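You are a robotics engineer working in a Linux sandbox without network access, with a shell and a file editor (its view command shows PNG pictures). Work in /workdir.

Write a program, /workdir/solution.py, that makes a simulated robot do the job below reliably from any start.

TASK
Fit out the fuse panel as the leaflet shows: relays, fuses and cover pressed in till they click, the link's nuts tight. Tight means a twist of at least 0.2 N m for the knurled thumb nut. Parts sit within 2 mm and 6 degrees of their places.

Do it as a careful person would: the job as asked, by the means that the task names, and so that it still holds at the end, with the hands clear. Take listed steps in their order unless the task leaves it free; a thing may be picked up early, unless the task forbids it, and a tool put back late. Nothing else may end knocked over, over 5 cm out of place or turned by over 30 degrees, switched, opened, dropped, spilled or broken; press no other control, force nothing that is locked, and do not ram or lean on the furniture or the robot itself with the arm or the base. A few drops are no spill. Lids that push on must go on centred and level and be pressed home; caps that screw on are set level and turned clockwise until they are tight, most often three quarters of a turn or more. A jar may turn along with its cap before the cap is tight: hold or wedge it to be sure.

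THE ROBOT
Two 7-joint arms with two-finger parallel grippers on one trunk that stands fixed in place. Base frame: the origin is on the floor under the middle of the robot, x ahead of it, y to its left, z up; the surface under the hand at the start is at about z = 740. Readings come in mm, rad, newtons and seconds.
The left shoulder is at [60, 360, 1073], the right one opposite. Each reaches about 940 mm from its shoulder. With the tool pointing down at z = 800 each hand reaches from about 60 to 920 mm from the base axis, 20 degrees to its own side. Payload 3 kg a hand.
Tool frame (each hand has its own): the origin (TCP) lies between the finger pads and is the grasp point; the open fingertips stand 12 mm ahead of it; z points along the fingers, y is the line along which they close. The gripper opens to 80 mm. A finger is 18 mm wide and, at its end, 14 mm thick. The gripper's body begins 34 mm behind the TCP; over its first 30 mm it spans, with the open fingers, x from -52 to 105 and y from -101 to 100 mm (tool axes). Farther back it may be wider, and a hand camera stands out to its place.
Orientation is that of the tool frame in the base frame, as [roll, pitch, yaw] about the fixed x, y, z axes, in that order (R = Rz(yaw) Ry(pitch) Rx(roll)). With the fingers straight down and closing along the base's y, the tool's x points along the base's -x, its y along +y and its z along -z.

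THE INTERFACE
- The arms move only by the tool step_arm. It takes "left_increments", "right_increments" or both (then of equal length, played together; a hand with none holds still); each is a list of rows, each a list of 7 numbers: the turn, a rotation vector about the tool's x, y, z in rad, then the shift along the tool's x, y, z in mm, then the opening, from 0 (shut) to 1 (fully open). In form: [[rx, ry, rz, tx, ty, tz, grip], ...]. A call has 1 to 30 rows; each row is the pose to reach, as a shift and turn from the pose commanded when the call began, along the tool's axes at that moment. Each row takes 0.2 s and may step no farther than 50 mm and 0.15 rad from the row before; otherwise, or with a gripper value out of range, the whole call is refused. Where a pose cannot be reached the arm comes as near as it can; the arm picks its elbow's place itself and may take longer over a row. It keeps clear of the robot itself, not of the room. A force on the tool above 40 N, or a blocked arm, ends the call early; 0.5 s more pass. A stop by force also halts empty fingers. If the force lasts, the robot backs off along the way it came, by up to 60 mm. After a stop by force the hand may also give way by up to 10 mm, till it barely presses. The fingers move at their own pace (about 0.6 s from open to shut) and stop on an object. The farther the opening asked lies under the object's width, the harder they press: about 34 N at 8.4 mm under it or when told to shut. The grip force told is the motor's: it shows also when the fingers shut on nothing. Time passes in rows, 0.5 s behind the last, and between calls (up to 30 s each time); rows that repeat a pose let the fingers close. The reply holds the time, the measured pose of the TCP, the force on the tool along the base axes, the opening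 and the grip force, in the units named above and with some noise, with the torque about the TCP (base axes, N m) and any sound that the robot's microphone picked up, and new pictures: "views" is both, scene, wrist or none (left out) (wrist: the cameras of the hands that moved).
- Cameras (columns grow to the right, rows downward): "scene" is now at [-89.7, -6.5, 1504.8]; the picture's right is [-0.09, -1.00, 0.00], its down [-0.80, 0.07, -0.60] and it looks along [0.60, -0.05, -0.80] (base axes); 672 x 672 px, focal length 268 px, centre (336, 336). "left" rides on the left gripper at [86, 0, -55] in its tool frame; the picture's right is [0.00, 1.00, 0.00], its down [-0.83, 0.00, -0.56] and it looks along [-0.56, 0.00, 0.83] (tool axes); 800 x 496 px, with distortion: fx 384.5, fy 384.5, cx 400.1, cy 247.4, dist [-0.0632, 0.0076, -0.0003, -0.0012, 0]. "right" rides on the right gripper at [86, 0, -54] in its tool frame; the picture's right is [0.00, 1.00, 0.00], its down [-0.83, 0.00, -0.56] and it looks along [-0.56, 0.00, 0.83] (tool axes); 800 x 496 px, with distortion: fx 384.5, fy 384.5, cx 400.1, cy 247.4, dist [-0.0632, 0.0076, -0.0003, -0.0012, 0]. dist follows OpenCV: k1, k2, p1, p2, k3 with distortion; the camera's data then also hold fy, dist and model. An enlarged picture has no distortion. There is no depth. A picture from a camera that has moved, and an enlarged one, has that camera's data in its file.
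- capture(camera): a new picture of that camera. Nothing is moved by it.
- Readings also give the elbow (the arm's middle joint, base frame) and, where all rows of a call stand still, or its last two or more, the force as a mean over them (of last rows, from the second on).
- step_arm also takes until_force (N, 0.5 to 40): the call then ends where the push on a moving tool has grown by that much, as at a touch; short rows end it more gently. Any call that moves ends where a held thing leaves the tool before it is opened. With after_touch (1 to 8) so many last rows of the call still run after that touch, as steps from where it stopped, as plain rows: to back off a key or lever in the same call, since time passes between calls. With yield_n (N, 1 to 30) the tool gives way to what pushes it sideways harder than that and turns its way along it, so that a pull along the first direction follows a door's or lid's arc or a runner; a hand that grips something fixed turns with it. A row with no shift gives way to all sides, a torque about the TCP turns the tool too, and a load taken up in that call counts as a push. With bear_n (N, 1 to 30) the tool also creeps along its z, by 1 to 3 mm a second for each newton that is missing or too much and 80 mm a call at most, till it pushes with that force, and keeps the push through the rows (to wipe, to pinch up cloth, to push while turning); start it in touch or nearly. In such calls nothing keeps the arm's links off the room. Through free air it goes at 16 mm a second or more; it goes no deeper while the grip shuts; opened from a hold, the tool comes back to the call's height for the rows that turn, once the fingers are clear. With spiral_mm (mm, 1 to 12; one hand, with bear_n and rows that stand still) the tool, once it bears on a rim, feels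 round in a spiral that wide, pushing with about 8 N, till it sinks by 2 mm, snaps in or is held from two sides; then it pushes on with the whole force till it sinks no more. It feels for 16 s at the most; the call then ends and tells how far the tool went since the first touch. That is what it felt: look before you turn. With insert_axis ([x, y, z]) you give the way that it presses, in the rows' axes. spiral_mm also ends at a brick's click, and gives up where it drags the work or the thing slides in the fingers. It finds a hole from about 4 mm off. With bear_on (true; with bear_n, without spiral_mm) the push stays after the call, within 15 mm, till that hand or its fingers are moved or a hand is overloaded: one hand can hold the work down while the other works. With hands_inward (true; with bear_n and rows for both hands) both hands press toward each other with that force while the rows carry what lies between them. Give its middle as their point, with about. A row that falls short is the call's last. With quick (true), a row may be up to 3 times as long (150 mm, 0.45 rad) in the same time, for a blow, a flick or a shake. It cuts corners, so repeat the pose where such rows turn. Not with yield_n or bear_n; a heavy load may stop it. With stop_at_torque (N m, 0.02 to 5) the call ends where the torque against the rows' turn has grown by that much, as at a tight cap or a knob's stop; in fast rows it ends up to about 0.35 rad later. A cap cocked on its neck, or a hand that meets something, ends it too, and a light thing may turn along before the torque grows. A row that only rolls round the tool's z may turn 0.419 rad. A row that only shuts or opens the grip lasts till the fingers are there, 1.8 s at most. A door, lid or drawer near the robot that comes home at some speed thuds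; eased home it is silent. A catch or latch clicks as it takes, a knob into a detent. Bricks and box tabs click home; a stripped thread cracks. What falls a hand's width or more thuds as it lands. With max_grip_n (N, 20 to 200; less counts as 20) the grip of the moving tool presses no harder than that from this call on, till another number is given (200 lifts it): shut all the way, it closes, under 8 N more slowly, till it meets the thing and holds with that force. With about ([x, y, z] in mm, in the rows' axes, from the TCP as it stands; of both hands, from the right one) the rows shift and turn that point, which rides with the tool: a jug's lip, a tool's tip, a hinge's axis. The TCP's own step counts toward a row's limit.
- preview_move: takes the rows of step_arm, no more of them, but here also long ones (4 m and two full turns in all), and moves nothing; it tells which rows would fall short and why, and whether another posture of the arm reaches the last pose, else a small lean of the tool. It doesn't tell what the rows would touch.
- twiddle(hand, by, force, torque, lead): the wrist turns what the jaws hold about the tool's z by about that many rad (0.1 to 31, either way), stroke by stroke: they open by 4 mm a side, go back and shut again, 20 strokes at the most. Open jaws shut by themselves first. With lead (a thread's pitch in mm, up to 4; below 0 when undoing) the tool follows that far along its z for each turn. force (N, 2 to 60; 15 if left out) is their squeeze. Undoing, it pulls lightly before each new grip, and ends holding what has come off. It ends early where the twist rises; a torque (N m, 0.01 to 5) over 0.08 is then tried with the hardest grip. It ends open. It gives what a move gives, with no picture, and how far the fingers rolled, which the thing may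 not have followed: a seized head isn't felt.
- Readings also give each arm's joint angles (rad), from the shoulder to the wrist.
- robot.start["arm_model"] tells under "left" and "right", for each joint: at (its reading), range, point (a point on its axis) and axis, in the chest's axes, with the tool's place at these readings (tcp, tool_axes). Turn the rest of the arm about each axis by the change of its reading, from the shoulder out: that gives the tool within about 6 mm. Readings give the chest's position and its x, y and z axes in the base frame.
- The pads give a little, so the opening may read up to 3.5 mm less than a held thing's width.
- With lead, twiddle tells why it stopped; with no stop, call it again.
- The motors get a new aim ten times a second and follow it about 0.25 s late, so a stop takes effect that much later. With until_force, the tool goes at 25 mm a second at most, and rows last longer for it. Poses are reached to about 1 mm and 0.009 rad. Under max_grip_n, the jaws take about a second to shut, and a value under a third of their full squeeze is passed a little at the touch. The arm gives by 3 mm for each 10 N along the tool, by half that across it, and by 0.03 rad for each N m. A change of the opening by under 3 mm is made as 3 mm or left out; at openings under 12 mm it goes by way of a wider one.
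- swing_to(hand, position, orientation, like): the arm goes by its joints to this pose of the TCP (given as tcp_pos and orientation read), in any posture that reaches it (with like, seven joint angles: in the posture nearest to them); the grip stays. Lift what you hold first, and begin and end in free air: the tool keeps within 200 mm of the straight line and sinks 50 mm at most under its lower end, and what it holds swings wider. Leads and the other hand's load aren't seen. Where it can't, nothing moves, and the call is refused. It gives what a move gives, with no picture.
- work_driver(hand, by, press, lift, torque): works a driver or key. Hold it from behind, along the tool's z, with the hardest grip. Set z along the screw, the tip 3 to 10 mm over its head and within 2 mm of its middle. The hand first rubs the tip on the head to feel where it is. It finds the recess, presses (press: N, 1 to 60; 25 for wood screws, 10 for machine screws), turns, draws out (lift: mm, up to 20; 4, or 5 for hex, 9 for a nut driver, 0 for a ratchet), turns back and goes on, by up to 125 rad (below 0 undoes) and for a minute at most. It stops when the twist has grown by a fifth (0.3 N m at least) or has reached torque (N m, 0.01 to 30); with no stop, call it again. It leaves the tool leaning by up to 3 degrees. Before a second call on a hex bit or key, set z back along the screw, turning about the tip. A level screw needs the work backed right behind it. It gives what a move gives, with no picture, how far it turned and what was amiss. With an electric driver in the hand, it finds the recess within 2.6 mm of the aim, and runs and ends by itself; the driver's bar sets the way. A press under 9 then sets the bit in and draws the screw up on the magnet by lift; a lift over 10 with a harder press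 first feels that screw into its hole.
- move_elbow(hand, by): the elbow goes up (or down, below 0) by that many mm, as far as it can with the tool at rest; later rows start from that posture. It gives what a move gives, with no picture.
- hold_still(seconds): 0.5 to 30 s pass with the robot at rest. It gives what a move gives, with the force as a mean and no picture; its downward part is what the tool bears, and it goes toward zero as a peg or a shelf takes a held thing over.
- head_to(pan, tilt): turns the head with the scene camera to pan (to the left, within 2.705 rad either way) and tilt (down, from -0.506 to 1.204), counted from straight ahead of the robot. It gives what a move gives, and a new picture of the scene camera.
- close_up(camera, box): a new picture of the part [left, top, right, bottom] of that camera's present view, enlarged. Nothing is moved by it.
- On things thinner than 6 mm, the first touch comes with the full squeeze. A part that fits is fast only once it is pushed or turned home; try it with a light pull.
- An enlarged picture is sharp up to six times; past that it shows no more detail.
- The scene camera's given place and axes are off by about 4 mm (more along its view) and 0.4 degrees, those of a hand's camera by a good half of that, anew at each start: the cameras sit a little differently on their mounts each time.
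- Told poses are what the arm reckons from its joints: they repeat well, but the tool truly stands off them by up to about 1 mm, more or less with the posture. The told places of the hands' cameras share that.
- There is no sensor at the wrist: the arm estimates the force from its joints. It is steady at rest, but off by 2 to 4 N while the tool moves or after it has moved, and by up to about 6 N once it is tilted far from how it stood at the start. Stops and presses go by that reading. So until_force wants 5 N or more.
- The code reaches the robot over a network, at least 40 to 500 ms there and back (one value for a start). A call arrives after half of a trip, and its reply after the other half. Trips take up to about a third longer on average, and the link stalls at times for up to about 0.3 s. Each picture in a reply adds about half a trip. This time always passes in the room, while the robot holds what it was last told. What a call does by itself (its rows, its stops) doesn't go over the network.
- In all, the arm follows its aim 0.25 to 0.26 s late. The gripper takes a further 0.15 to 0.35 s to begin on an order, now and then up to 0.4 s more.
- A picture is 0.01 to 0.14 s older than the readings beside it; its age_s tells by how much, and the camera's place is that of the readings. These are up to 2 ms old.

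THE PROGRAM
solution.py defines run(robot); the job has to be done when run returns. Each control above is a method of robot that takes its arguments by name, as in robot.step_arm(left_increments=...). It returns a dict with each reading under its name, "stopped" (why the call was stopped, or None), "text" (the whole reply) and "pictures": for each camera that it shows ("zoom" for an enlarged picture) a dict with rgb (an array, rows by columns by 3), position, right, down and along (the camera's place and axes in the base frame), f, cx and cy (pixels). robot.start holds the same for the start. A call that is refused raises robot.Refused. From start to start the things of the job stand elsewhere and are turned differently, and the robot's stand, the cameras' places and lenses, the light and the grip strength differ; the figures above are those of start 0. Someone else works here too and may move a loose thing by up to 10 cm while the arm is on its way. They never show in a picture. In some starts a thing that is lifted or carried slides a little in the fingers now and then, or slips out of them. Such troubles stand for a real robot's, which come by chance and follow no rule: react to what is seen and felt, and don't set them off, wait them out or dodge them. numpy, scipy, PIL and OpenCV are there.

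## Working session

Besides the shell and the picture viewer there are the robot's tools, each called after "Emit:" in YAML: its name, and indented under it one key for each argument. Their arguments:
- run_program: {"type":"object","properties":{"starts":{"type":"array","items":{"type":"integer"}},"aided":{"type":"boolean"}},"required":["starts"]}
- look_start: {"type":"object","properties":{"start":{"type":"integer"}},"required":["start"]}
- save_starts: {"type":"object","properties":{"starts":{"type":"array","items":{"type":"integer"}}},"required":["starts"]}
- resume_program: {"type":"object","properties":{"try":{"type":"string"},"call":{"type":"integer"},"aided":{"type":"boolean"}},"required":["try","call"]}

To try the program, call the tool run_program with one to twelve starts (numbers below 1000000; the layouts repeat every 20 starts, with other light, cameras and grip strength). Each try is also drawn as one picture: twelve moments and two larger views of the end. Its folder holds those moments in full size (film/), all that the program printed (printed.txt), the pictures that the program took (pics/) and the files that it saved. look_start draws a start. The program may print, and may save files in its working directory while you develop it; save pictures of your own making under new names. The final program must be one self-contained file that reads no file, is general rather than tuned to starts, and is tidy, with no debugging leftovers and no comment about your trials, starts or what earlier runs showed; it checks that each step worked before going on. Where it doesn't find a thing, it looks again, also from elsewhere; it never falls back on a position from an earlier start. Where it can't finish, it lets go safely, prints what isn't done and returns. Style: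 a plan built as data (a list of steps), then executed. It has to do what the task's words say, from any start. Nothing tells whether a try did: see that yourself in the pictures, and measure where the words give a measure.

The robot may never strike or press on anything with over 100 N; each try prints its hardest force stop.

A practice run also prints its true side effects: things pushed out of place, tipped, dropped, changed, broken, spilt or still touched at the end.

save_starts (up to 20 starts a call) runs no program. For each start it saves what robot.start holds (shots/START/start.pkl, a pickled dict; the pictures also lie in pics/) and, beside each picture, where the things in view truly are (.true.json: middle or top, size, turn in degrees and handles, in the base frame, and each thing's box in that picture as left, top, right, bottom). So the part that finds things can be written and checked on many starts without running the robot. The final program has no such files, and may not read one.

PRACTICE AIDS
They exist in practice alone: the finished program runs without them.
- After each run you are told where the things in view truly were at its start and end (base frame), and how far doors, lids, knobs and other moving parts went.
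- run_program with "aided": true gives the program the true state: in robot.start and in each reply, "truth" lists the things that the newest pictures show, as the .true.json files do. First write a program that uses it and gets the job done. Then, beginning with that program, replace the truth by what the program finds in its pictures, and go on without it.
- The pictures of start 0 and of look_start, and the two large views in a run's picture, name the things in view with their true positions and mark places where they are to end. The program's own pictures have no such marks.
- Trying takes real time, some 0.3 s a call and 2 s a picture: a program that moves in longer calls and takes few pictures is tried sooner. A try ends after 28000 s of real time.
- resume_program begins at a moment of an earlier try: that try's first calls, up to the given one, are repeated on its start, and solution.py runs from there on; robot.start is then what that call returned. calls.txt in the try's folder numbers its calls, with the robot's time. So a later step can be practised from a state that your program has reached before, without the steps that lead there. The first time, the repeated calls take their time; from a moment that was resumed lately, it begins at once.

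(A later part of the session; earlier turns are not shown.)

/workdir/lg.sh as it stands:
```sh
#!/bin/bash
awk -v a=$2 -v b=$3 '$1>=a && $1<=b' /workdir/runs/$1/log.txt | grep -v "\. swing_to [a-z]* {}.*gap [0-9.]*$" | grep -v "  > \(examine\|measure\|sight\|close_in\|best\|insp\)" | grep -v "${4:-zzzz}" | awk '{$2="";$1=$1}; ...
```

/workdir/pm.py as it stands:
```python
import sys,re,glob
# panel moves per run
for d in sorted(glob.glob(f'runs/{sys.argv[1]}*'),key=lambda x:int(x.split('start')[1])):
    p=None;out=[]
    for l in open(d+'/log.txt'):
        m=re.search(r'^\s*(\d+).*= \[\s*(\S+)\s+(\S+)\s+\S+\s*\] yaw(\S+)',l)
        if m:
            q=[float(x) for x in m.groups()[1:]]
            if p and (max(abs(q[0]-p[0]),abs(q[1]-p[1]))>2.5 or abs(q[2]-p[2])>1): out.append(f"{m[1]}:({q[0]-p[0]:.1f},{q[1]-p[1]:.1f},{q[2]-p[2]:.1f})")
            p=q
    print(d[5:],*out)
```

Emit:
run_program:
  starts: [22,26,35,25,30,36,20,21,23,31]
  aided: true

```text
start 22: the program ran to its end; ended at 1204 s after 535 calls; force stops 1, the hardest at 40 N; side effects: none; picture: runs/023_start22/film.png
truly, at the start (base frame, mm): copper battery link middle [483.0, -285.0, 752.0], turned -116.0 degrees; black plug-in relay middle [692.0, 188.0, 752.0], turned 112.0 degrees; blue plug-in relay middle [622.0, 262.0, 753.0], turned -48.0 degrees; grey plug-in relay middle [692.0, 27.0, 752.0], turned 79.0 degrees; green blade fuse middle [571.0, 64.0, 750.0], turned -90.0 degrees; yellow blade fuse middle [448.0, 236.0, 750.0], turned 169.0 degrees; red blade fuse middle [570.0, 203.0, 764.0], turned -90.0 degrees; yellow blade fuse middle [560.0, 125.0, 750.0], turned 4.0 degrees; orange blade fuse middle [515.0, 235.0, 750.0], turned 94.0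 degrees; green blade fuse middle [511.0, 77.0, 750.0], turned -97.0 degrees; knurled thumb nut middle [456.0, -400.0, 757.0], turned -110.0 degrees; knurled thumb nut middle [574.0, -401.0, 757.0], turned 62.0 degrees; clear fuse cover middle [638.0, -294.0, 761.0], turned 172.0 degrees; link parts board middle [564.0, -364.0, 743.0], turned -88.0 degrees; blue workshop t-shirt middle [728.0, 408.0, 784.0], its own corners (two of the hem, then the upper outer ends) [[822.0, 416.0, 744.0], [718.0, 389.0, 742.0], [808.0, 537.0, 752.0], [797.0, 348.0, 741.0]], the middle of its top edge [617.0, 440.0, 744.0], 12% lying open; fuse panel plate middle [580.0, -90.0, 755.0], turned -90.0 degrees
truly, at the end (base frame, mm): copper battery link middle [578.0, -178.0, 767.0], turned 90.0 degrees; black plug-in relay middle [627.0, -6.0, 768.0], turned -91.0 degrees; blue plug-in relay middle [627.0, -54.0, 768.0], turned 89.0 degrees; grey plug-in relay middle [626.0, -102.0, 768.0], turned 89.0 degrees; green blade fuse middle [552.0, 6.0, 766.0], turned -91.0 degrees; yellow blade fuse middle [552.0, -18.0, 766.0], turned 89.0 degrees; red blade fuse middle [551.0, -42.0, 766.0], turned -91.0 degrees; yellow blade fuse middle [551.0, -66.0, 766.0], turned -91.0 degrees; orange blade fuse middle [550.0, -90.0, 766.0], turned 89.0 degrees; green blade fuse middle [550.0, -114.0, 766.0], turned 89.0 degrees; knurled thumb nut middle [548.0, -177.0, 775.0], turned 60.0 degrees; knurled thumb nut middle [608.0, -178.0, 775.0], turned 39.0 degrees; clear fuse cover middle [551.0, -54.0, 774.0], turned -91.0 degrees
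[535] The panel is fitted out.
real2573 cpu185 336MB clock1204 calls535 pics170

start 26: the program ran to its end; ended at 1335 s after 566 calls; force stops 1, the hardest at 40 N; side effects: none; picture: runs/023_start26/film.png
truly, at the start (base frame, mm): copper battery link middle [524.0, -471.0, 752.0], turned 163.0 degrees; black plug-in relay middle [688.0, -57.0, 766.0], turned -90.0 degrees; blue plug-in relay middle [490.0, -56.0, 755.0], turned -1.0 degrees; grey plug-in relay middle [777.0, 6.0, 752.0], turned 66.0 degrees; green blade fuse middle [534.0, 104.0, 747.0], turned 90.0 degrees; yellow blade fuse middle [513.0, 50.0, 750.0], turned 84.0 degrees; red blade fuse middle [620.0, 53.0, 764.0], turned -90.0 degrees; yellow blade fuse middle [620.0, -47.0, 764.0], turned -90.0 degrees; orange blade fuse middle [508.0, 14.0, 750.0], turned 160.0 degrees; green blade fuse middle [641.0, -87.0, 746.0], turned -88.0 degrees; knurled thumb nut middle [580.0, -373.0, 756.0], turned 174.0 degrees; knurled thumb nut middle [462.0, -581.0, 751.0], turned 84.0 degrees; clear fuse cover middle [728.0, -538.0, 760.0], turned -172.0 degrees; fuse rack board middle [610.0, 3.0, 750.0], turned -90.0 degrees; blue workshop t-shirt middle [778.0, 258.0, 784.0], its own corners (two of the hem, then the upper outer ends) [[872.0, 266.0, 744.0], [768.0, 239.0, 742.0], [858.0, 387.0, 752.0], [847.0, 198.0, 741.0]], the middle of its top edge [667.0, 290.0, 744.0], 12% lying open; fuse panel plate middle [630.0, -240.0, 755.0], turned -90.0 degrees
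truly, at the end (base frame, mm): copper battery link middle [629.0, -329.0, 767.0], turned 90.0 degrees; black plug-in relay middle [677.0, -157.0, 769.0], turned -90.0 degrees; blue plug-in relay middle [677.0, -205.0, 768.0], turned -90.0 degrees; grey plug-in relay middle [676.0, -253.0, 768.0], turned -90.0 degrees; green blade fuse middle [601.0, -144.0, 766.0], turned 90.0 degrees; yellow blade fuse middle [601.0, -216.0, 766.0], turned -90.0 degrees; red blade fuse middle [601.0, -192.0, 767.0], turned -90.0 degrees; yellow blade fuse middle [601.0, -168.0, 766.0], turned -90.0 degrees; orange blade fuse middle [601.0, -240.0, 766.0], turned 90.0 degrees; green blade fuse middle [600.0, -264.0, 766.0], turned 90.0 degrees; knurled thumb nut middle [658.0, -328.0, 775.0], turned -51.0 degrees; knurled thumb nut middle [599.0, -328.0, 775.0], turned -88.0 degrees; clear fuse cover middle [601.0, -204.0, 774.0], turned -90.0 degrees
[566] The panel is fitted out.
real2836 cpu208 332MB clock1335 calls566 pics176

start 35: the program ran to its end; ended at 1798 s after 788 calls; force stops 0; side effects: none; picture: runs/023_start35/film.png
truly, at the start (base frame, mm): copper battery link middle [675.0, -419.0, 752.0], turned 57.0 degrees; black plug-in relay middle [885.0, 87.0, 752.0], turned 3.0 degrees; blue plug-in relay middle [874.0, 244.0, 756.0], turned 112.0 degrees; grey plug-in relay middle [899.0, 128.0, 752.0], turned 12.0 degrees; green blade fuse middle [731.0, 235.0, 750.0], turned 72.0 degrees; yellow blade fuse middle [681.0, 223.0, 750.0], turned 63.0 degrees; red blade fuse middle [769.0, 198.0, 764.0], turned -90.0 degrees; yellow blade fuse middle [659.0, 120.0, 750.0], turned 148.0 degrees; orange blade fuse middle [664.0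, 160.0, 750.0], turned 118.0 degrees; green blade fuse middle [684.0, 66.0, 750.0], turned -86.0 degrees; knurled thumb nut middle [796.0, -486.0, 751.0], turned -101.0 degrees; knurled thumb nut middle [715.0, -283.0, 757.0], turned -87.0 degrees; clear fuse cover middle [832.0, -337.0, 761.0], turned -76.0 degrees; link parts board middle [762.0, -346.0, 743.0], turned -98.0 degrees; fuse panel plate middle [780.0, -90.0, 755.0], turned -90.0 degrees; fuse rack board middle [760.0, 148.0, 750.0], turned -90.0 degrees
truly, at the end (base frame, mm): copper battery link middle [780.0, -178.0, 767.0], turned -89.0 degrees; black plug-in relay middle [827.0, -5.0, 768.0], turned -89.0 degrees; blue plug-in relay middle [827.0, -53.0, 768.0], turned 91.0 degrees; grey plug-in relay middle [827.0, -101.0, 768.0], turned -89.0 degrees; green blade fuse middle [752.0, -114.0, 766.0], turned 91.0 degrees; yellow blade fuse middle [751.0, -18.0, 766.0], turned 91.0 degrees; red blade fuse middle [751.0, -42.0, 767.0], turned 91.0 degrees; yellow blade fuse middle [751.0, -66.0, 766.0], turned 91.0 degrees; orange blade fuse middle [751.0, -90.0, 766.0], turned 91.0 degrees; green blade fuse middle [751.0, 6.0, 766.0], turned -89.0 degrees; knurled thumb nut middle [810.0, -178.0, 775.0], turned 92.0 degrees; knurled thumb nut middle [750.0, -178.0, 775.0], turned -100.0 degrees; clear fuse cover middle [751.0, -54.0, 774.0], turned -90.0 degrees
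[591] black thumb nut at (30, -88) on the panel: the part is not in its seat
[788] The panel is fitted out.
real3343 cpu276 335MB clock1798 calls788 pics233

start 25: the program ran to its end; ended at 1273 s after 580 calls; force stops 3, the hardest at 40 N; side effects: none; picture: runs/023_start25/film.png
truly, at the start (base frame, mm): copper battery link middle [591.0, -307.0, 752.0], turned -9.0 degrees; black plug-in relay middle [856.0, 109.0, 752.0], turned 72.0 degrees; blue plug-in relay middle [631.0, 260.0, 752.0], turned 75.0 degrees; grey plug-in relay middle [884.0, 179.0, 752.0], turned 70.0 degrees; green blade fuse middle [721.0, 64.0, 746.0], turned -90.0 degrees; yellow blade fuse middle [607.0, 207.0, 750.0], turned 166.0 degrees; red blade fuse middle [720.0, 203.0, 764.0], turned -90.0 degrees; yellow blade fuse middle [697.0, 124.0, 750.0], turned -165.0 degrees; orange blade fuse middle [650.0, 153.0, 764.0], turned -90.0 degrees; green blade fuse middle [763.0, 57.0, 748.0], turned -90.0 degrees; knurled thumb nut middle [645.0, -371.0, 757.0], turned 82.0 degrees; knurled thumb nut middle [590.0, -425.0, 757.0], turned -77.0 degrees; clear fuse cover middle [814.0, -404.0, 760.0], turned 15.0 degrees; fuse rack board middle [710.0, 153.0, 750.0], turned -90.0 degrees; link parts board middle [690.0, -363.0, 743.0], turned -81.0 degrees; fuse panel plate middle [730.0, -90.0, 755.0], turned -90.0 degrees
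truly, at the end (base frame, mm): copper battery link middle [726.0, -178.0, 767.0], turned -91.0 degrees; black plug-in relay middle [778.0, -6.0, 768.0], turned -91.0 degrees; blue plug-in relay middle [777.0, -54.0, 768.0], turned 89.0 degrees; grey plug-in relay middle [776.0, -102.0, 768.0], turned 89.0 degrees; green blade fuse middle [702.0, 7.0, 766.0], turned -91.0 degrees; yellow blade fuse middle [701.0, -17.0, 766.0], turned -91.0 degrees; red blade fuse middle [701.0, -41.0, 767.0], turned -91.0 degrees; yellow blade fuse middle [701.0, -65.0, 766.0], turned -91.0 degrees; orange blade fuse middle [700.0, -89.0, 767.0], turned -91.0 degrees; green blade fuse middle [699.0, -113.0, 766.0], turned 89.0 degrees; knurled thumb nut middle [697.0, -177.0, 775.0], turned -66.0 degrees; knurled thumb nut middle [757.0, -178.0, 775.0], turned -8.0 degrees; clear fuse cover middle [701.0, -53.0, 774.0], turned -91.0 degrees
[580] The panel is fitted out.
real2700 cpu207 328MB clock1274 calls580 pics183

start 30: the program ran to its end; ended at 1416 s after 585 calls; force stops 1, the hardest at 40 N; side effects: none; picture: runs/023_start30/film.png
truly, at the start (base frame, mm): copper battery link middle [632.0, -427.0, 752.0], turned -47.0 degrees; black plug-in relay middle [841.0, -65.0, 752.0], turned -173.0 degrees; blue plug-in relay middle [785.0, 157.0, 755.0], turned -79.0 degrees; grey plug-in relay middle [830.0, 66.0, 756.0], turned -3.0 degrees; green blade fuse middle [595.0, 64.0, 749.0], turned 180.0 degrees; yellow blade fuse middle [598.0, 138.0, 750.0], turned 144.0 degrees; red blade fuse middle [720.0, 103.0, 764.0], turned -90.0 degrees; yellow blade fuse middle [690.0, -34.0, 750.0], turned -102.0 degrees; orange blade fuse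 middle [648.0, 125.0, 750.0], turned 134.0 degrees; green blade fuse middle [686.0, 19.0, 750.0], turned 0.0 degrees; knurled thumb nut middle [602.0, -490.0, 751.0], turned 167.0 degrees; knurled thumb nut middle [711.0, -527.0, 757.0], turned 33.0 degrees; clear fuse cover middle [803.0, -504.0, 761.0], turned 71.0 degrees; fuse rack board middle [710.0, 53.0, 750.0], turned -90.0 degrees; blue workshop t-shirt middle [878.0, 307.0, 784.0], its own corners (two of the hem, then the upper outer ends) [[972.0, 316.0, 744.0], [868.0, 288.0, 742.0], [959.0, 436.0, 752.0], [947.0, 248.0, 741.0]], the middle of its top edge [768.0, 340.0, 744.0], 12% lying open; fuse panel plate middle [730.0, -190.0, 755.0], turned -90.0 degrees
truly, at the end (base frame, mm): copper battery link middle [729.0, -280.0, 767.0], turned -91.0 degrees; black plug-in relay middle [778.0, -107.0, 768.0], turned -90.0 degrees; blue plug-in relay middle [778.0, -155.0, 769.0], turned -90.0 degrees; grey plug-in relay middle [778.0, -203.0, 768.0], turned -90.0 degrees; green blade fuse middle [702.0, -95.0, 766.0], turned -90.0 degrees; yellow blade fuse middle [702.0, -119.0, 766.0], turned 90.0 degrees; red blade fuse middle [702.0, -143.0, 766.0], turned -90.0 degrees; yellow blade fuse middle [702.0, -167.0, 767.0], turned 90.0 degrees; orange blade fuse middle [701.0, -191.0, 767.0], turned 90.0 degrees; green blade fuse middle [701.0, -215.0, 767.0], turned 90.0 degrees; knurled thumb nut middle [699.0, -279.0, 775.0], turned -72.0 degrees; knurled thumb nut middle [759.0, -279.0, 775.0], turned 53.0 degrees; clear fuse cover middle [702.0, -155.0, 774.0], turned -90.0 degrees
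[585] The panel is fitted out.
real2889 cpu190 335MB clock1416 calls585 pics180

start 36: the program ran to its end; ended at 1572 s after 590 calls; force stops 2, the hardest at 40 N; side effects: none; picture: runs/023_start36/film.png
truly, at the start (base frame, mm): copper battery link middle [564.0, -261.0, 752.0], turned 53.0 degrees; black plug-in relay middle [700.0, 84.0, 752.0], turned 12.0 degrees; blue plug-in relay middle [686.0, 222.0, 755.0], turned 157.0 degrees; grey plug-in relay middle [638.0, 153.0, 766.0], turned -90.0 degrees; green blade fuse middle [591.0, 235.0, 750.0], turned 84.0 degrees; yellow blade fuse middle [494.0, 231.0, 750.0], turned 77.0 degrees; red blade fuse middle [570.0, 203.0, 764.0], turned -90.0 degrees; yellow blade fuse middle [612.0, 126.0, 750.0], turned 104.0 degrees; orange blade fuse middle [433.0, 163.0, 745.0], turned -180.0 degrees; green blade fuse middle [565.0, 61.0, 748.0], turned -90.0 degrees; knurled thumb nut middle [480.0, -340.0, 757.0], turned 174.0 degrees; knurled thumb nut middle [498.0, -482.0, 751.0], turned 99.0 degrees; clear fuse cover middle [658.0, -394.0, 761.0], turned -7.0 degrees; fuse panel plate middle [580.0, -90.0, 755.0], turned -90.0 degrees; link parts board middle [554.0, -348.0, 743.0], turned -93.0 degrees; fuse rack board middle [560.0, 153.0, 750.0], turned -90.0 degrees
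truly, at the end (base frame, mm): copper battery link middle [578.0, -178.0, 767.0], turned -90.0 degrees; black plug-in relay middle [628.0, -7.0, 768.0], turned 90.0 degrees; blue plug-in relay middle [628.0, -55.0, 768.0], turned 90.0 degrees; grey plug-in relay middle [627.0, -103.0, 768.0], turned -90.0 degrees; green blade fuse middle [552.0, 6.0, 766.0], turned 90.0 degrees; yellow blade fuse middle [552.0, -18.0, 767.0], turned -90.0 degrees; red blade fuse middle [552.0, -42.0, 767.0], turned -90.0 degrees; yellow blade fuse middle [551.0, -66.0, 767.0], turned 90.0 degrees; orange blade fuse middle [551.0, -90.0, 766.0], turned 90.0 degrees; green blade fuse middle [551.0, -114.0, 766.0], turned 90.0 degrees; knurled thumb nut middle [609.0, -179.0, 775.0], turned -77.0 degrees; knurled thumb nut middle [549.0, -178.0, 775.0], turned 78.0 degrees; clear fuse cover middle [552.0, -54.0, 774.0], turned -90.0 degrees
[590] The panel is fitted out.
real2917 cpu212 332MB clock1572 calls590 pics183

start 20: the program ran to its end; ended at 1453 s after 594 calls; force stops 0; side effects: none; picture: runs/023_start20/film.png
truly, at the start (base frame, mm): copper battery link middle [517.0, -287.0, 752.0], turned -106.0 degrees; black plug-in relay middle [742.0, 30.0, 752.0], turned 131.0 degrees; blue plug-in relay middle [505.0, 130.0, 758.0], turned -51.0 degrees; grey plug-in relay middle [716.0, 177.0, 758.0], turned -164.0 degrees; green blade fuse middle [642.0, 65.0, 750.0], turned -95.0 degrees; yellow blade fuse middle [497.0, 194.0, 750.0], turned 180.0 degrees; red blade fuse middle [620.0, 203.0, 764.0], turned -90.0 degrees; yellow blade fuse middle [655.0, 130.0, 750.0], turned 63.0 degrees; orange blade fuse middle [550.0, 153.0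, 764.0], turned -90.0 degrees; green blade fuse middle [643.0, 236.0, 750.0], turned 101.0 degrees; knurled thumb nut middle [494.0, -423.0, 757.0], turned -173.0 degrees; knurled thumb nut middle [591.0, -319.0, 757.0], turned 115.0 degrees; clear fuse cover middle [689.0, -405.0, 761.0], turned -53.0 degrees; link parts board middle [600.0, -376.0, 743.0], turned -89.0 degrees; fuse rack board middle [610.0, 153.0, 750.0], turned -90.0 degrees; fuse panel plate middle [630.0, -90.0, 755.0], turned -90.0 degrees
truly, at the end (base frame, mm): copper battery link middle [628.0, -177.0, 767.0], turned 89.0 degrees; black plug-in relay middle [677.0, -6.0, 769.0], turned 89.0 degrees; blue plug-in relay middle [677.0, -54.0, 768.0], turned 89.0 degrees; grey plug-in relay middle [676.0, -102.0, 769.0], turned 89.0 degrees; green blade fuse middle [602.0, 7.0, 767.0], turned -91.0 degrees; yellow blade fuse middle [602.0, -17.0, 767.0], turned -91.0 degrees; red blade fuse middle [601.0, -41.0, 767.0], turned -91.0 degrees; yellow blade fuse middle [601.0, -65.0, 766.0], turned 89.0 degrees; orange blade fuse middle [601.0, -89.0, 766.0], turned -91.0 degrees; green blade fuse middle [600.0, -113.0, 766.0], turned -91.0 degrees; knurled thumb nut middle [598.0, -177.0, 775.0], turned 9.0 degrees; knurled thumb nut middle [658.0, -178.0, 775.0], turned -76.0 degrees; clear fuse cover middle [601.0, -53.0, 774.0], turned -91.0 degrees
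[205] green fuse at (-28, 96) on the panel: the green fuse has slid in the fingers
[594] The panel is fitted out.
real2909 cpu196 330MB clock1453 calls594 pics187

start 21: the program ran to its end; ended at 1377 s after 600 calls; force stops 1, the hardest at 40 N; side effects: none; picture: runs/023_start21/film.png
truly, at the start (base frame, mm): copper battery link middle [567.0, -443.0, 752.0], turned 171.0 degrees; black plug-in relay middle [794.0, 53.0, 752.0], turned 100.0 degrees; blue plug-in relay middle [688.0, 110.0, 758.0], turned 4.0 degrees; grey plug-in relay middle [792.0, 116.0, 752.0], turned 26.0 degrees; green blade fuse middle [695.0, 154.0, 750.0], turned 105.0 degrees; yellow blade fuse middle [557.0, 196.0, 750.0], turned 163.0 degrees; red blade fuse middle [653.0, 225.0, 764.0], turned -86.0 degrees; yellow blade fuse middle [572.0, 144.0, 750.0], turned -163.0 degrees; orange blade fuse middle [586.0, 170.0, 764.0], turned -86.0 degrees; green blade fuse middle [605.0, 96.0, 750.0], turned -81.0 degrees; knurled thumb nut middle [543.0, -271.0, 751.0], turned 49.0 degrees; knurled thumb nut middle [664.0, -225.0, 755.0], turned -31.0 degrees; clear fuse cover middle [791.0, -389.0, 759.0], turned -78.0 degrees; fuse rack board middle [646.0, 174.0, 750.0], turned -86.0 degrees; link parts board middle [660.0, -345.0, 743.0], turned -90.0 degrees; fuse panel plate middle [680.0, -90.0, 755.0], turned -90.0 degrees
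truly, at the end (base frame, mm): copper battery link middle [678.0, -178.0, 767.0], turned -90.0 degrees; black plug-in relay middle [727.0, -6.0, 768.0], turned 90.0 degrees; blue plug-in relay middle [727.0, -54.0, 768.0], turned -90.0 degrees; grey plug-in relay middle [727.0, -102.0, 768.0], turned 90.0 degrees; green blade fuse middle [650.0, -114.0, 766.0], turned 90.0 degrees; yellow blade fuse middle [651.0, -66.0, 766.0], turned 90.0 degrees; red blade fuse middle [651.0, -42.0, 767.0], turned -90.0 degrees; yellow blade fuse middle [651.0, -18.0, 767.0], turned -90.0 degrees; orange blade fuse middle [651.0, -90.0, 766.0], turned -90.0 degrees; green blade fuse middle [651.0, 6.0, 766.0], turned 90.0 degrees; knurled thumb nut middle [709.0, -178.0, 775.0], turned 51.0 degrees; knurled thumb nut middle [649.0, -177.0, 775.0], turned -146.0 degrees; clear fuse cover middle [651.0, -54.0, 774.0], turned -90.0 degrees
[222] yellow fuse at (-28, 72) on the panel: the yellow fuse slipped out of the left hand
[438] red battery link at (0, -88) on the panel: the red battery link slipped out of the right hand
[600] The panel is fitted out.
real2799 cpu207 331MB clock1377 calls600 pics188

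start 23: the program ran to its end; ended at 1344 s after 552 calls; force stops 0; side effects: none; picture: runs/023_start23/film.png
truly, at the start (base frame, mm): copper battery link middle [546.0, -334.0, 752.0], turned -147.0 degrees; black plug-in relay middle [789.0, 162.0, 752.0], turned 91.0 degrees; blue plug-in relay middle [543.0, 74.0, 758.0], turned 17.0 degrees; grey plug-in relay middle [751.0, 110.0, 752.0], turned -13.0 degrees; green blade fuse middle [547.0, 253.0, 747.0], turned 90.0 degrees; yellow blade fuse middle [473.0, 233.0, 744.0], turned 30.0 degrees; red blade fuse middle [620.0, 203.0, 764.0], turned -90.0 degrees; yellow blade fuse middle [503.0, 138.0, 750.0], turned -174.0 degrees; orange blade fuse middle [550.0, 153.0, 764.0], turned -90.0 degrees; green blade fuse middle [624.0, 262.0, 744.0], turned 106.0 degrees; knurled thumb nut middle [638.0, -245.0, 751.0], turned -23.0 degrees; knurled thumb nut middle [524.0, -438.0, 751.0], turned -91.0 degrees; clear fuse cover middle [797.0, -399.0, 759.0], turned 132.0 degrees; fuse rack board middle [610.0, 153.0, 750.0], turned -90.0 degrees; link parts board middle [647.0, -347.0, 743.0], turned -89.0 degrees; blue workshop t-shirt middle [778.0, 407.0, 784.0], its own corners (two of the hem, then the upper outer ends) [[872.0, 416.0, 744.0], [768.0, 388.0, 742.0], [859.0, 536.0, 752.0], [847.0, 348.0, 741.0]], the middle of its top edge [668.0, 440.0, 744.0], 12% lying open
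truly, at the end (base frame, mm): copper battery link middle [630.0, -178.0, 767.0], turned 90.0 degrees; black plug-in relay middle [678.0, -7.0, 768.0], turned -90.0 degrees; blue plug-in relay middle [679.0, -55.0, 769.0], turned 90.0 degrees; grey plug-in relay middle [678.0, -103.0, 768.0], turned 90.0 degrees; green blade fuse middle [602.0, -115.0, 766.0], turned 90.0 degrees; yellow blade fuse middle [602.0, -67.0, 766.0], turned 90.0 degrees; red blade fuse middle [602.0, -43.0, 767.0], turned -90.0 degrees; yellow blade fuse middle [603.0, -19.0, 766.0], turned 90.0 degrees; orange blade fuse middle [602.0, -91.0, 766.0], turned -90.0 degrees; green blade fuse middle [602.0, 5.0, 766.0], turned 90.0 degrees; knurled thumb nut middle [661.0, -179.0, 775.0], turned 80.0 degrees; knurled thumb nut middle [601.0, -179.0, 775.0], turned -86.0 degrees; clear fuse cover middle [603.0, -55.0, 774.0], turned -90.0 degrees
[552] The panel is fitted out.
real2666 cpu187 340MB clock1344 calls552 pics171

start 31: the program ran to its end; ended at 1441 s after 681 calls; force stops 1, the hardest at 40 N; side effects: none; picture: runs/023_start31/film.png
truly, at the start (base frame, mm): copper battery link middle [503.0, -300.0, 752.0], turned 137.0 degrees; black plug-in relay middle [731.0, 83.0, 756.0], turned 8.0 degrees; blue plug-in relay middle [688.0, 213.0, 766.0], turned -90.0 degrees; grey plug-in relay middle [727.0, 147.0, 757.0], turned 39.0 degrees; green blade fuse middle [659.0, 137.0, 750.0], turned 89.0 degrees; yellow blade fuse middle [509.0, 228.0, 750.0], turned 125.0 degrees; red blade fuse middle [620.0, 203.0, 764.0], turned -90.0 degrees; yellow blade fuse middle [592.0, 128.0, 750.0], turned -176.0 degrees; orange blade fuse middle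 [530.0, 175.0, 750.0], turned 15.0 degrees; green blade fuse middle [518.0, 113.0, 750.0], turned 75.0 degrees; knurled thumb nut middle [576.0, -282.0, 757.0], turned 149.0 degrees; knurled thumb nut middle [543.0, -444.0, 757.0], turned 176.0 degrees; clear fuse cover middle [674.0, -333.0, 761.0], turned 85.0 degrees; fuse rack board middle [610.0, 153.0, 750.0], turned -90.0 degrees; link parts board middle [618.0, -369.0, 743.0], turned -88.0 degrees; fuse panel plate middle [630.0, -90.0, 755.0], turned -90.0 degrees
truly, at the end (base frame, mm): copper battery link middle [627.0, -179.0, 767.0], turned 90.0 degrees; black plug-in relay middle [674.0, -6.0, 768.0], turned -90.0 degrees; blue plug-in relay middle [675.0, -54.0, 768.0], turned -90.0 degrees; grey plug-in relay middle [675.0, -102.0, 768.0], turned 90.0 degrees; green blade fuse middle [599.0, -115.0, 766.0], turned 90.0 degrees; yellow blade fuse middle [599.0, -67.0, 766.0], turned 90.0 degrees; red blade fuse middle [599.0, -43.0, 766.0], turned -90.0 degrees; yellow blade fuse middle [599.0, -19.0, 766.0], turned -90.0 degrees; orange blade fuse middle [599.0, -91.0, 767.0], turned -90.0 degrees; green blade fuse middle [598.0, 5.0, 766.0], turned 90.0 degrees; knurled thumb nut middle [657.0, -178.0, 775.0], turned 109.0 degrees; knurled thumb nut middle [597.0, -179.0, 775.0], turned -71.0 degrees; clear fuse cover middle [599.0, -55.0, 774.0], turned -90.0 degrees
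[139] grey relay at (48, -12) on the panel: the grey relay slipped out of the right hand
[542] clear cover at (-28, 36) on the panel: the clear cover does not go in
[575] clear cover at (-28, 36) on the panel: the clear cover does not go in
[603] clear cover at (-28, 36) on the panel: the clear cover does not go in
[681] The panel is fitted out.
real3282 cpu207 330MB clock1441 calls681 pics201
```

```bash
cd /workdir; python3 ev.py 023 | cut -c1-700; python3 pm.py 023 | cut -c1-300; ./lg.sh 023_start31 505 660 "aimerr\|work_on" | grep -v "^[0-9]* > " | cut -c1-170
```

```text
023_start20 POS24 |blaR@45 p H ref POS63 |bluR@93 p H |greR@131 p H |greF@177 p H !205 PUT LOOK p H |yelF@258 p H |redF@296 p |oraF@323 p h3.8/.88 RET |yelF@363 DRAG LOOK p H POS396 |greF@420 p PUT p H |redB@480 p h-0.1/.81 |blaT@507 p h-0.8/.75 |blaT@537 p h-0.5/.66 |cleC@567 p |cleC@593 !594
023_start21 |blaR@44 p H |bluR@83 p H |greR@123 p H |greF@166 p H |yelF@206 p H SLIP221 !222 LOOK p H |redF@271 p STOP296 |oraF@300 p |greF@327 p H |yelF@366 DRAG LOOK p H |redB@424 p SLIP437 !438 LOOK p h-0.2/.80 |blaT@471 p h-0.8/.74 |blaT@501 p H h-0.6/.72 |cleC@547 p h-0.1/.76 RET |cleC@598 !600
023_start22 POS14 |blaR@46 p H STOP82 |bluR@86 p H |greR@126 p H |greF@167 p H |yelF@206 p H |redF@246 p |yelF@274 p H |oraF@315 p H |greF@355 p PUT p H |redB@414 p h0.1/.78 |blaT@443 p h-1.0/.71 |blaT@476 p h-0.8/.66 |cleC@508 p |cleC@533 !535
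023_start23 |blaR@44 p H |bluR@86 p H |greR@135 p H |greF@177 p H |yelF@219 p H |redF@258 p |yelF@284 p H |oraF@324 p |greF@352 p H |redB@394 p POS397 h-0.2/.80 |blaT@421 p PUT p h-0.6/.71 |blaT@470 p PUT p h-0.7/.71 |cleC@521 p |cleC@551 !552
023_start25 |blaR@44 p H ref ref |bluR@87 p H |greR@129 p H h4.8/.81 RET STOP182 |yelF@185 p H |redF@226 p STOP252 |greF@256 DRAG LOOK p PUT LOOK p H |oraF@336 p STOP360 |greF@364 p H ref |yelF@408 DRAG LOOK p H |redB@465 p h0.2/.75 |blaT@492 p h-0.4/.69 |blaT@523 p h-1.1/.70 |cleC@553 p |cleC@578 !580
023_start26 |blaR@44 p |bluR@70 p H |greR@114 p H |greF@165 p H |yelF@206 p |redF@233 p STOP256 |yelF@260 p H |oraF@302 p H |greF@342 p H |redB@383 p h-0.3/.74 |blaT@410 p H PUT p h-0.6/.68 |blaT@473 p H PUT p POS512 h-1.1/.65 |cleC@540 p |cleC@565 !566
023_start30 |bluR@44 p H ref h1.7/.78 RET |blaR@98 p H ref STOP137 |greR@141 DRAG LOOK p H POS174 h3.0/.77 RET |greF@210 p H |yelF@250 p H |redF@291 p h2.4/.76 RET |yelF@331 p H |oraF@372 p H |greF@430 p H |redB@470 p h0.1/.75 |blaT@497 p h-1.4/.67 |blaT@529 p h-1.1/.62 |cleC@559 p |cleC@584 !585
023_start31 |blaR@45 p H |bluR@85 p |greR@113 p H SLIP138 !139 LOOK p H |yelF@185 p H |redF@224 p |greF@252 p H |yelF@290 p H |oraF@329 p H |greF@369 p H |redB@407 p h0.3/.78 |blaT@434 p h-1.0/.72 |blaT@464 p h-1.1/.61 |cleC@494 p !542 !575 !603 h3.7/.64 RET h0.4/.45 RET STOP667 h0.8/.69 RET |cleC@680 !681
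023_start35 |bluR@44 p H ref ref |blaR@97 DRAG |greR@104 DRAG LOOK p PUT p H ref ref |blaR@190 p PUT p H |greF@249 p PUT p H |redF@304 p |yelF@330 p PUT p H |greF@385 p H |yelF@425 p PUT p H |oraF@483 p H |redB@525 p h0.1/.74 |blaT@560 p hNone/.15 !591 LOOK |blaT@597 p H PUT p h-1.0/.70 |blaT@661 p PUT LOOK p PUT LOOK p PUT p h-0.8/.65 |cleC@762 p |cleC@787 !788
023_start36 POS33 |blaR@48 p H |bluR@88 p H ref |greR@137 p |greF@166 p H |yelF@207 p H STOP243 |redF@247 p STOP271 |oraF@275 p H |yelF@314 DRAG LOOK p H |greF@374 DRAG LOOK p PUT LOOK p H |redB@458 p h0.1/.76 |blaT@485 p h-0.9/.68 |blaT@515 p H h-0.9/.67 |cleC@561 p |cleC@588 !590
023_start20
023_start21
023_start22
023_start23
023_start25
023_start26
023_start30
023_start31
023_start35
023_start36
505  . right [674.6 -324.1 826.4] F [-0.2 0. -0.5] gap 43.3
506  = h0 in tool[10.7 -0.2 12.9] up[-0.01, -0.0, -1.0] gap43.3 lag1.2 sup0.74/19 terr[-0.4 -1.7 -1.5]
506  > insert right
509  = h0 in tool[10.7 -0.1 12.9] up[-0.0, -0.0, -1.0] gap43.3 lag1.1 sup0.73/19 terr[0.3 0.4 -1.5]
510  = [629.7 -91.8 738.9] yaw-0.63 sup0.64/270
511  . right {uf: 7.0} [602. -66.4 815.9] F [-0.6 1.3 1.8] gap 43.3
512  = h0 in tool[14.6 -0.1 12.9] up[-0.01, -0.0, -1.0] gap43.3 lag1.1 sup0.73/20 terr[0.1 4.1 -2.1]
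513  = [629.8 -91.6 738.9] yaw-0.40 sup0.61/246
514  . right {uf: 7.0} [601.6 -69.9 816.7] F [-0.9 1.5 0.2] gap 43.3
515  = h0 in tool[13.6 -0.1 13.2] up[0.0, -0.0, -1.0] gap43.3 lag1.5 sup0.63/20 terr[0.7 3.7 -2.6]
516  = [629.9 -92. 738.9] yaw-0.40 sup0.61/258
517  . right {uf: 7.0} [602.5 -69.6 813.6] F [0.1 0.1 1.6] gap 43.3
518  . right {uf: 7.0} [602.1 -69.4 789.8] F [-0.9 0.3 0.7] gap 43.3 stopped in row 8 (right hand): TOUCH
519  . right {bear: 22} [602.2 -69. 787.9] F [-5.7 -0.1 23.2] gap 43.3
519  > press right
520  . right {bear: 23} [601.5 -69.3 787.9] F [-1.5 -0.3 23.2] gap 43.3
521  . right {bear: 30} [601.5 -69.3 787.6] F [-3.1 -1. 28.5] gap 43.3
522  . right {bear: 30.0} [601.4 -69.3 787.5] F [2. -0.4 26.1] gap 43.3
523  . right [601.5 -69.3 787.5] F [-1.7 -1. 34.3] gap 43.3
524  . right {bear: 1} [601.6 -69.9 788.3] F [0.1 0.7 1.2] gap 43.3
524  = click False F[0.1 0.7 1.2] z36.7
525  . right {bear: 13.2} [602. -69.8 787.5] F [-2.5 1. 13.1] gap 43.3
526  . right {bear: 13.2} [601.9 -69.8 787.5] F [-1.6 1.3 11.4] gap 43.3
527  . right {bear: 22} [601.3 -69.9 787.2] F [-3.5 0.3 22.7] gap 43.3
527  > press right
528  . right {bear: 23} [601.3 -69.9 787.2] F [0.9 0.7 20. ] gap 43.3
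529  . right {bear: 30} [601.2 -69.9 787.1] F [-0.4 0.3 27.6] gap 43.3
530  . right {bear: 30.0} [601.3 -69.9 787. ] F [-0.1 -0.3 29.2] gap 43.3
531  . right [601.2 -69.9 787. ] F [-2.4 -1.6 33.7] gap 43.3
532  . right {bear: 1} [602.2 -70.8 788.8] F [3.3 0.9 2. ] gap 43.3
532  = click False F[3.3 0.9 2. ] z37.5
533  . right {bear: 13.2} [602.2 -70.3 788.2] F [-3.6 -0.6 14.2] gap 43.3
534  . right {bear: 13.2} [602.3 -70.6 788.2] F [-1.8 -1. 13.9] gap 43.3
535  . right {bear: 22} [602.3 -70.3 787.9] F [-2.3 0. 20.9] gap 43.3
535  > press right
536  . right {bear: 23} [602.3 -70.3 787.9] F [-3.1 -0.5 23. ] gap 43.3
537  . right {bear: 30} [602.1 -70.3 787.7] F [-3.6 0. 30.4] gap 43.3
538  . right {bear: 30.0} [602.3 -70.5 787.5] F [-1.6 0.1 29.6] gap 43.3
539  . right [602.2 -70.5 787.5] F [-3.6 -1.1 33.8] gap 43.3
540  . right {bear: 1} [603.1 -71.9 790. ] F [3.3 -0.4 1.8] gap 43.3
540  = click False F[3.3 -0.4 1.8] z39.1
541  . right {bear: 1} [603.1 -71.2 790.2] F [-1.2 1.4 0.8] gap 43.3
542  . right [602.4 -70.7 835.4] F [-1.4 0.8 -1.4] gap 43.3
542  !! clear cover at (-28, 36) on the panel: the clear cover does not go in
543  = h0 in tool[14.6 -0. 11.8] up[0.01, 0.0, -1.0] gap43.3 lag0.8 sup0.74/20 terr[0.5 4. -2.3]
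543  > insert right
545  = h0 in tool[14.6 -0. 11.8] up[0.01, -0.0, -1.0] gap43.3 lag1.2 sup0.74/20 terr[0.1 4.5 -1.8]
546  = [629. -92.1 739.4] yaw-0.30 sup0.48/285
547  . right {uf: 7.0} [601. -70.6 815.7] F [-1. 0.7 2.1] gap 43.3
548  = h0 in tool[14.6 -0. 11.8] up[0.01, -0.0, -1.0] gap43.3 lag1.3 sup0.75/20 terr[0.1 4.1 -2. ]
549  = [629. -91.9 738.9] yaw-0.31 sup0.61/258
550  . right {uf: 7.0} [601.1 -70.6 812.6] F [-2.1 1.7 1.8] gap 43.3
551  . right {uf: 7.0} [601.4 -70.9 790.7] F [-1.3 -0.4 0.9] gap 43.3 stopped in row 8 (right hand): TOUCH
552  . right {bear: 22} [601.1 -70.9 786.9] F [-6. -2.2 23.3] gap 43.3
552  > press right
553  . right {bear: 23} [600.7 -71. 786.9] F [0.7 1. 23.3] gap 43.3
554  . right {bear: 30} [600.7 -71. 786.9] F [2.1 0.7 26.6] gap 43.3
555  . right {bear: 30.0} [600.7 -71. 786.9] F [2. -0.2 28.2] gap 43.3
556  . right [600.7 -71. 786.9] F [-1.2 -0.5 34.3] gap 43.3
557  . right {bear: 1} [600.1 -72.2 787.8] F [-1.2 0.2 2.8] gap 43.3
557  = click False F[-1.2 0.2 2.8] z37.1
558  . right {bear: 13.2} [600.2 -72.2 787.6] F [-0.7 0.9 12.2] gap 43.3
559  . right {bear: 13.2} [600.3 -72.2 787.4] F [-0.5 0.7 12.8] gap 43.3
560  . right {bear: 22} [600.6 -72.3 787.1] F [-0.7 -0.1 19.5] gap 43.3
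560  > press right
561  . right {bear: 23} [600.7 -72.3 787.1] F [-1.1 2.4 22.3] gap 43.3
562  . right {bear: 30} [600.9 -72.3 786.9] F [-3. 0.9 30.9] gap 43.3
563  . right {bear: 30.0} [600.9 -72.3 786.9] F [-2.5 0.9 30.3] gap 43.3
564  . right [600.9 -72.3 786.9] F [-6.1 0. 36.6] gap 43.3
565  . right {bear: 1} [600.6 -72.4 788.7] F [-1.1 -0.5 2.2] gap 43.3
565  = click False F[-1.1 -0.5 2.2] z38.7
566  . right {bear: 13.2} [600.7 -72.1 786.9] F [-1. 0.7 13.7] gap 43.3
567  . right {bear: 13.2} [600.8 -72.6 787. ] F [-0.5 -1. 12.3] gap 43.3
568  . right {bear: 22} [600.8 -72.6 786.9] F [-3.9 -0.1 26. ] gap 43.3
568  > press right
569  . right {bear: 23} [600.6 -72.6 787. ] F [0.5 1.5 22.9] gap 43.3
570  . right {bear: 30} [600.7 -72.6 786.9] F [-2. 0. 29.7] gap 43.3
571  . right {bear: 30.0} [600.5 -72.6 787. ] F [0.7 0.3 28.2] gap 43.3
572  . right [600.6 -72.6 786.9] F [-0.3 -0.1 32.7] gap 43.3
573  . right {bear: 1} [599.3 -73.7 789. ] F [-3.9 1.8 1.3] gap 43.3
573  = click False F[-3.9 1.8 1.3] z39.4
574  . right {bear: 1} [599.2 -73.8 789.2] F [-1.5 2. 0.6] gap 43.3
575  . right [601. -70.6 833.3] F [-1.3 0.5 0.7] gap 43.3
575  !! clear cover at (-28, 36) on the panel: the clear cover does not go in
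576  = h0 in tool[14.6 -0.1 11.6] up[0.01, -0.0, -1.0] gap43.3 lag0.9 sup0.75/20 terr[0. 4.1 -2.1]
576  > insert right
578  = h0 in tool[14.5 -0.1 11.6] up[0.0, -0.0, -1.0] gap43.3 lag1.1 sup0.74/20 terr[0.3 3.9 -1.3]
579  = [628.7 -92. 738.8] yaw-0.32 sup0.61/276
580  . right {uf: 7.0} [601.2 -70.8 815.1] F [-0.2 0.4 2.8] gap 43.3
581  = h0 in tool[14.5 -0.1 11.6] up[0.0, -0.0, -1.0] gap43.3 lag1.1 sup0.75/20 terr[0.2 3.8 -1.5]
582  = [628.9 -91.9 739. ] yaw-0.34 sup0.61/254
583  . right {uf: 7.0} [601.1 -70.3 812. ] F [0.2 0.1 2.3] gap 43.3
584  . right {uf: 7.0} [601.4 -70.3 790.8] F [-0.2 -0.1 2. ] gap 43.3 stopped in row 8 (right hand): TOUCH
585  . right {bear: 22} [600.9 -71.1 787.1] F [-1.5 -1.4 21.2] gap 43.3
585  > press right
586  . right {bear: 23} [600.6 -71.1 787.1] F [-0.7 1.4 23. ] gap 43.3
587  . right {bear: 30} [600.6 -71.1 787. ] F [-3.4 -1.6 33.8] gap 43.3
588  . right {bear: 30.0} [600.4 -71.1 787. ] F [-1.5 -1.2 29. ] gap 43.3
589  . right [600.4 -71.1 786.9] F [2.8 -1.1 32.7] gap 43.3
590  . right {bear: 1} [601.3 -72.2 788.3] F [1.9 -1.5 1.6] gap 43.3
590  = click False F[1.9 -1.5 1.6] z38.6
591  . right {bear: 13.2} [601.3 -71.9 787.7] F [-3.4 -1.7 14.1] gap 43.3
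592  . right {bear: 13.2} [601.3 -71.9 787.7] F [-2. -1.5 12.4] gap 43.3
593  . right {bear: 22} [601.1 -71.9 787.5] F [-0.8 -1.9 20.9] gap 43.3
593  > press right
594  . right {bear: 23} [601.1 -71.9 787.5] F [-1.9 -2.4 23.4] gap 43.3
595  . right {bear: 30} [600.8 -71.9 787.2] F [-1.7 -2.1 28.6] gap 43.3
596  . right {bear: 30.0} [600.9 -72. 787. ] F [2.2 0.4 26.9] gap 43.3
597  . right [600.8 -72. 787. ] F [0.2 -0.3 31.5] gap 43.3
598  . right {bear: 1} [601.2 -73. 788.4] F [1.8 -1.6 0.4] gap 43.3
598  = click False F[1.8 -1.6 0.4] z39.1
599  . right {bear: 13.2} [601.1 -72.8 788.2] F [-3.2 -1.4 13.7] gap 43.3
600  . right {bear: 13.2} [601.1 -72.8 788.2] F [-3.1 -1.4 13.5] gap 43.3
601  . right {bear: 22} [600.7 -72.6 787.8] F [-1.6 0.1 20.1] gap 43.3
602  . right {bear: 1} [601.2 -73. 788.8] F [-2.4 -2.7 1.5] gap 43.3
603  . right [600.8 -69.9 831.5] F [-1.5 0.5 -0.3] gap 43.3
603  !! clear cover at (-28, 36) on the panel: the clear cover does not go in
604  = h0 in tool[14.8 0.1 12.1] up[0.03, 0.0, -1.0] gap43.3 lag1.0 sup0.75/20 terr[0.7 5.1 -2.4]
604  > insert right
606  = h0 in tool[14. 0.1 12.1] up[0.03, 0.0, -1.0] gap43.3 lag1.1 sup0.76/20 terr[0.6 4.3 -1.8]
607  = [627.6 -92. 738.8] yaw0.10 sup0.64/287
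608  . right {uf: 7.0} [599.9 -70.9 814.7] F [-0.7 0. 0.9] gap 43.3
609  = h0 in tool[13.3 -0. 15.2] up[0.06, -0.0, -1.0] gap43.3 lag1.1 sup0.73/21 terr[0.8 4. -2. ]
610  = [627.8 -91.8 739.2] yaw0.12 sup0.62/255
611  . right {uf: 7.0} [599.7 -69.8 818.3] F [-1.5 0.2 0.1] gap 43.3
612  = h0 in tool[12.9 -0. 15.1] up[0.06, -0.0, -1.0] gap43.3 lag1.6 sup0.72/21 terr[0.6 3.9 -2.1]
613  = [627.8 -92. 739. ] yaw0.08 sup0.60/267
614  . right {uf: 7.0} [599.8 -70.2 814.9] F [-0.1 1.3 1.4] gap 43.3
615  . right {uf: 7.0} [600.1 -69.3 792.8] F [-0.1 0.4 1.4] gap 43.3 stopped in row 8 (right hand): TOUCH
616  . right {bear: 22} [599.9 -69.3 789.3] F [-1.2 1.4 20.4] gap 43.3
616  > press right
617  . right {bear: 23} [599.9 -69.4 789.3] F [-1.9 1.3 23.5] gap 43.3
618  . right {bear: 30} [599.9 -69.4 789.2] F [-1.7 0.5 29. ] gap 43.3
619  . right {bear: 30.0} [599.9 -69.4 789.1] F [-1.8 0.5 29.2] gap 43.3
620  . right [599.9 -69.4 789.1] F [-3.9 -0.5 33.6] gap 43.3
621  . right {bear: 1} [598.8 -70.9 790.5] F [-0.3 0.1 0.1] gap 43.3
621  = click False F[-0.3 0.1 0.1] z37.6
622  . right {bear: 13.2} [599.5 -69.8 789. ] F [-3.4 0.8 14. ] gap 43.3
623  . right {bear: 13.2} [599.6 -69.9 789. ] F [-2.8 -0.1 13.6] gap 43.3
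624  . right {bear: 22} [599.7 -69.9 788.8] F [0.5 -0.9 21.8] gap 43.3
624  > press right
625  . right {bear: 23} [599.7 -69.9 788.8] F [-1.9 -0.9 23.8] gap 43.3
626  . right {bear: 30} [599.7 -69.9 788.7] F [-2.9 -0.9 30.6] gap 43.3
627  . right {bear: 30.0} [599.7 -69.9 788.6] F [-1.7 0.4 30.1] gap 43.3
628  . right [599.7 -69.9 788.5] F [-3.8 -0.6 35.1] gap 43.3
629  . right {bear: 1} [598.7 -70.7 789.9] F [0.4 0.1 2. ] gap 43.3
629  = click False F[0.4 0.1 2. ] z36.4
630  . right {bear: 13.2} [598.5 -70.4 789.2] F [0.2 1.5 12. ] gap 43.3
631  . right {bear: 13.2} [598.6 -70.8 789.1] F [-1.3 1.6 10.9] gap 43.3
632  . right {bear: 22} [598.9 -70.8 788.7] F [-1.2 1.2 22.1] gap 43.3
632  > press right
633  . right {bear: 23} [598.9 -70.8 788.7] F [-1.4 1.1 22.2] gap 43.3
634  . right {bear: 30} [599.3 -70.7 788.3] F [0.5 0.6 29.9] gap 43.3
635  . right {bear: 30.0} [599.2 -70.7 788.3] F [0.6 0.6 29.7] gap 43.3
636  . right [599.4 -70.7 788.1] F [-0.9 -0.1 34.1] gap 43.3
637  . right {bear: 1} [598.2 -72.3 789.5] F [0.2 -0.4 1.1] gap 43.3
637  = click False F[0.2 -0.4 1.1] z35.7
637  = fast False felt 2.2
638  . right [598.2 -72.3 789.5] F [0.5 -0.2 1.8] gap 51.4
639  . right [594.3 -73.5 834. ] F [-1.7 1.5 2. ] gap 51.4
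639  > height_over_seat right clear cover
640  = [627.9 -91.9 739. ] yaw0.06 sup0.64/283
641  = 3.738320303511614 sup0.64/43
641  > return_to clear cover
644  . left [280. 479.9 1160.1] F [-0.6 0. -0.8] gap 0.0
646  = [627.1 -90.9 739.1] yaw0.20 sup0.69/257
647  . left {uf: 7.0} [598.9 -55. 817.7] F [0.4 -1.5 -2.1] gap 0.0
648  . left {uf: 7.0} [599. -55.3 805.6] F [0.3 -0.2 0. ] gap 0.0 stopped in row 1 (left hand): TOUCH
648  > press left
649  . left {bear: 23} [599.2 -55.3 805.1] F [-1. 0.7 22.4] gap 0.0
650  . left {bear: 30} [599.1 -55.4 805. ] F [2. -0.2 28.1] gap 0.0
651  . left {bear: 30.0} [599.1 -55.5 805. ] F [1.5 0.2 29.8] gap 0.0
652  . left [599.1 -55.5 804.9] F [-0.9 2. 35.5] gap 0.0
653  . left {bear: 1} [597.7 -54.3 805.3] F [3. -2.6 1.4] gap 0.0
653  = click False F[3. -2.6 1.4] z0.0
654  . left [597.7 -54.4 805.6] F [0.8 -1.3 -1.1] gap 8.1
655  . left [597.7 -54.6 848.8] F [0.8 -1.2 -2.2] gap 8.1
655  > height_over_seat left clear cover
656  = [627.2 -90.7 739.2] yaw0.17 sup0.70/265
657  = 0.38703901277358455 sup0.45/84
657  > return_to clear cover
658  . left [597.7 -54.7 848.7] F [0.6 -1.1 -2. ] gap 0.0
660  = [627.7 -90.6 738.5] yaw0.16 sup0.66/253
```

```bash
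cd /workdir && ./lg.sh 023_start31 660 682 "aimerr\|work_on" | cut -c1-170; cat fs.py; python3 fs.py 023_start31 509,512,641,657 2
```

```text
660  = [627.7 -90.6 738.5] yaw0.16 sup0.66/253
661  . left {uf: 7.0} [599.3 -55.1 814.5] F [-0.2 -2.7 -0.9] gap 0.0
662  . left {uf: 7.0} [599.9 -55.3 805.6] F [0.1 -0.8 -0.8] gap 0.0 stopped in row 1 (left hand): TOUCH
662  > press left
663  . left {bear: 23} [600. -55.3 804.7] F [-2.3 1.2 23.9] gap 0.0
664  . left {bear: 30} [600. -55.3 804.7] F [-0.5 0.1 29.5] gap 0.0
665  . left {bear: 30.0} [600. -55.5 804.7] F [-0.1 -2. 29.1] gap 0.0
666  . left [600. -55.5 804.6] F [-1.6 -0.8 32.7] gap 0.0
667  . left {bear: 1} [599.3 -55.7 804.6] F [-1.1 -0.9 -2.2] gap 6.7 stopped in row 3 (left hand): the force on the tool passed its limit at 40 N (the readings are from a
667  = click False F[-1.1 -0.9 -2.2] z0.0
668  . left [599.5 -54.8 805. ] F [-1.8 -0.9 -2. ] gap 15.2
669  . left [599.7 -55.8 849.4] F [1. -2. -2.1] gap 15.2
669  > height_over_seat left clear cover
670  = [627.2 -90.8 739. ] yaw0.16 sup0.66/274
671  = 0.8338417276472683 sup0.69/84
671  > return_to clear cover
672  . left [599.9 -56. 849.6] F [1.1 -1.7 -1.4] gap 0.0
674  = [627.2 -90.7 739. ] yaw0.14 sup0.69/251
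675  . left {uf: 7.0} [599.4 -54.6 814.9] F [-0.6 -0.6 -3.5] gap 0.0
676  . left {uf: 7.0} [598.7 -54.5 802. ] F [-0.8 -1. -2.3] gap 0.0 stopped in row 1 (left hand): TOUCH
676  > press left
677  . left {bear: 23} [598.8 -54.8 800.7] F [-3.1 1.3 23.5] gap 0.0 heard: snap
678  . left {bear: 1} [597.5 -53.6 800.8] F [0.6 -2.3 0.6] gap 0.0
678  = click True F[0.6 -2.3 0.6] z0.0
679  . left [597.1 -53.1 800.8] F [-0.7 -1.9 1.1] gap 8.1
680  . left [596.9 -53.1 844.4] F [-0.5 1. -0.6] gap 8.1
681  !! The panel is fitted out.
import sys,glob,cv2,numpy as np
d=glob.glob(f'runs/{sys.argv[1]}*')[0];want=[]
for t in sys.argv[2].split(','):
    a=t.split('-');want+=list(range(int(a[0]),int(a[-1])+1))
f=[x for x in sorted(glob.glob(d+'/fit_*.jpg')+glob.glob(d+'/*/fit_*.jpg')) if int(x.split('fit_')[1][:4]) in want]
n=int(sys.argv[3]) if len(sys.argv)>3 else 3
w=min(800,1500//n);h=w*5//8;ims=[]
for x in f:
    im=cv2.imread(x);s=min(w/im.shape[1],h/im.shape[0]);im=cv2.resize(im,None,fx=s,fy=s,interpolation=cv2.INTER_AREA);o=np.zeros((h,w,3),'u1');o[:im.shape[0],:im.shape[1]]=im[:h,:w]
    cv2.putText(o,x.split('/')[-1][4:-4],(3,15),0,0.5,(0,0,255),1);ims.append(o)
while len(ims)%n: ims.append(ims[0]*0)
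cv2.imwrite('v/a.png',np.vstack([np.hstack(ims[i:i+n]) for i in range(0,len(ims),n)]))
```

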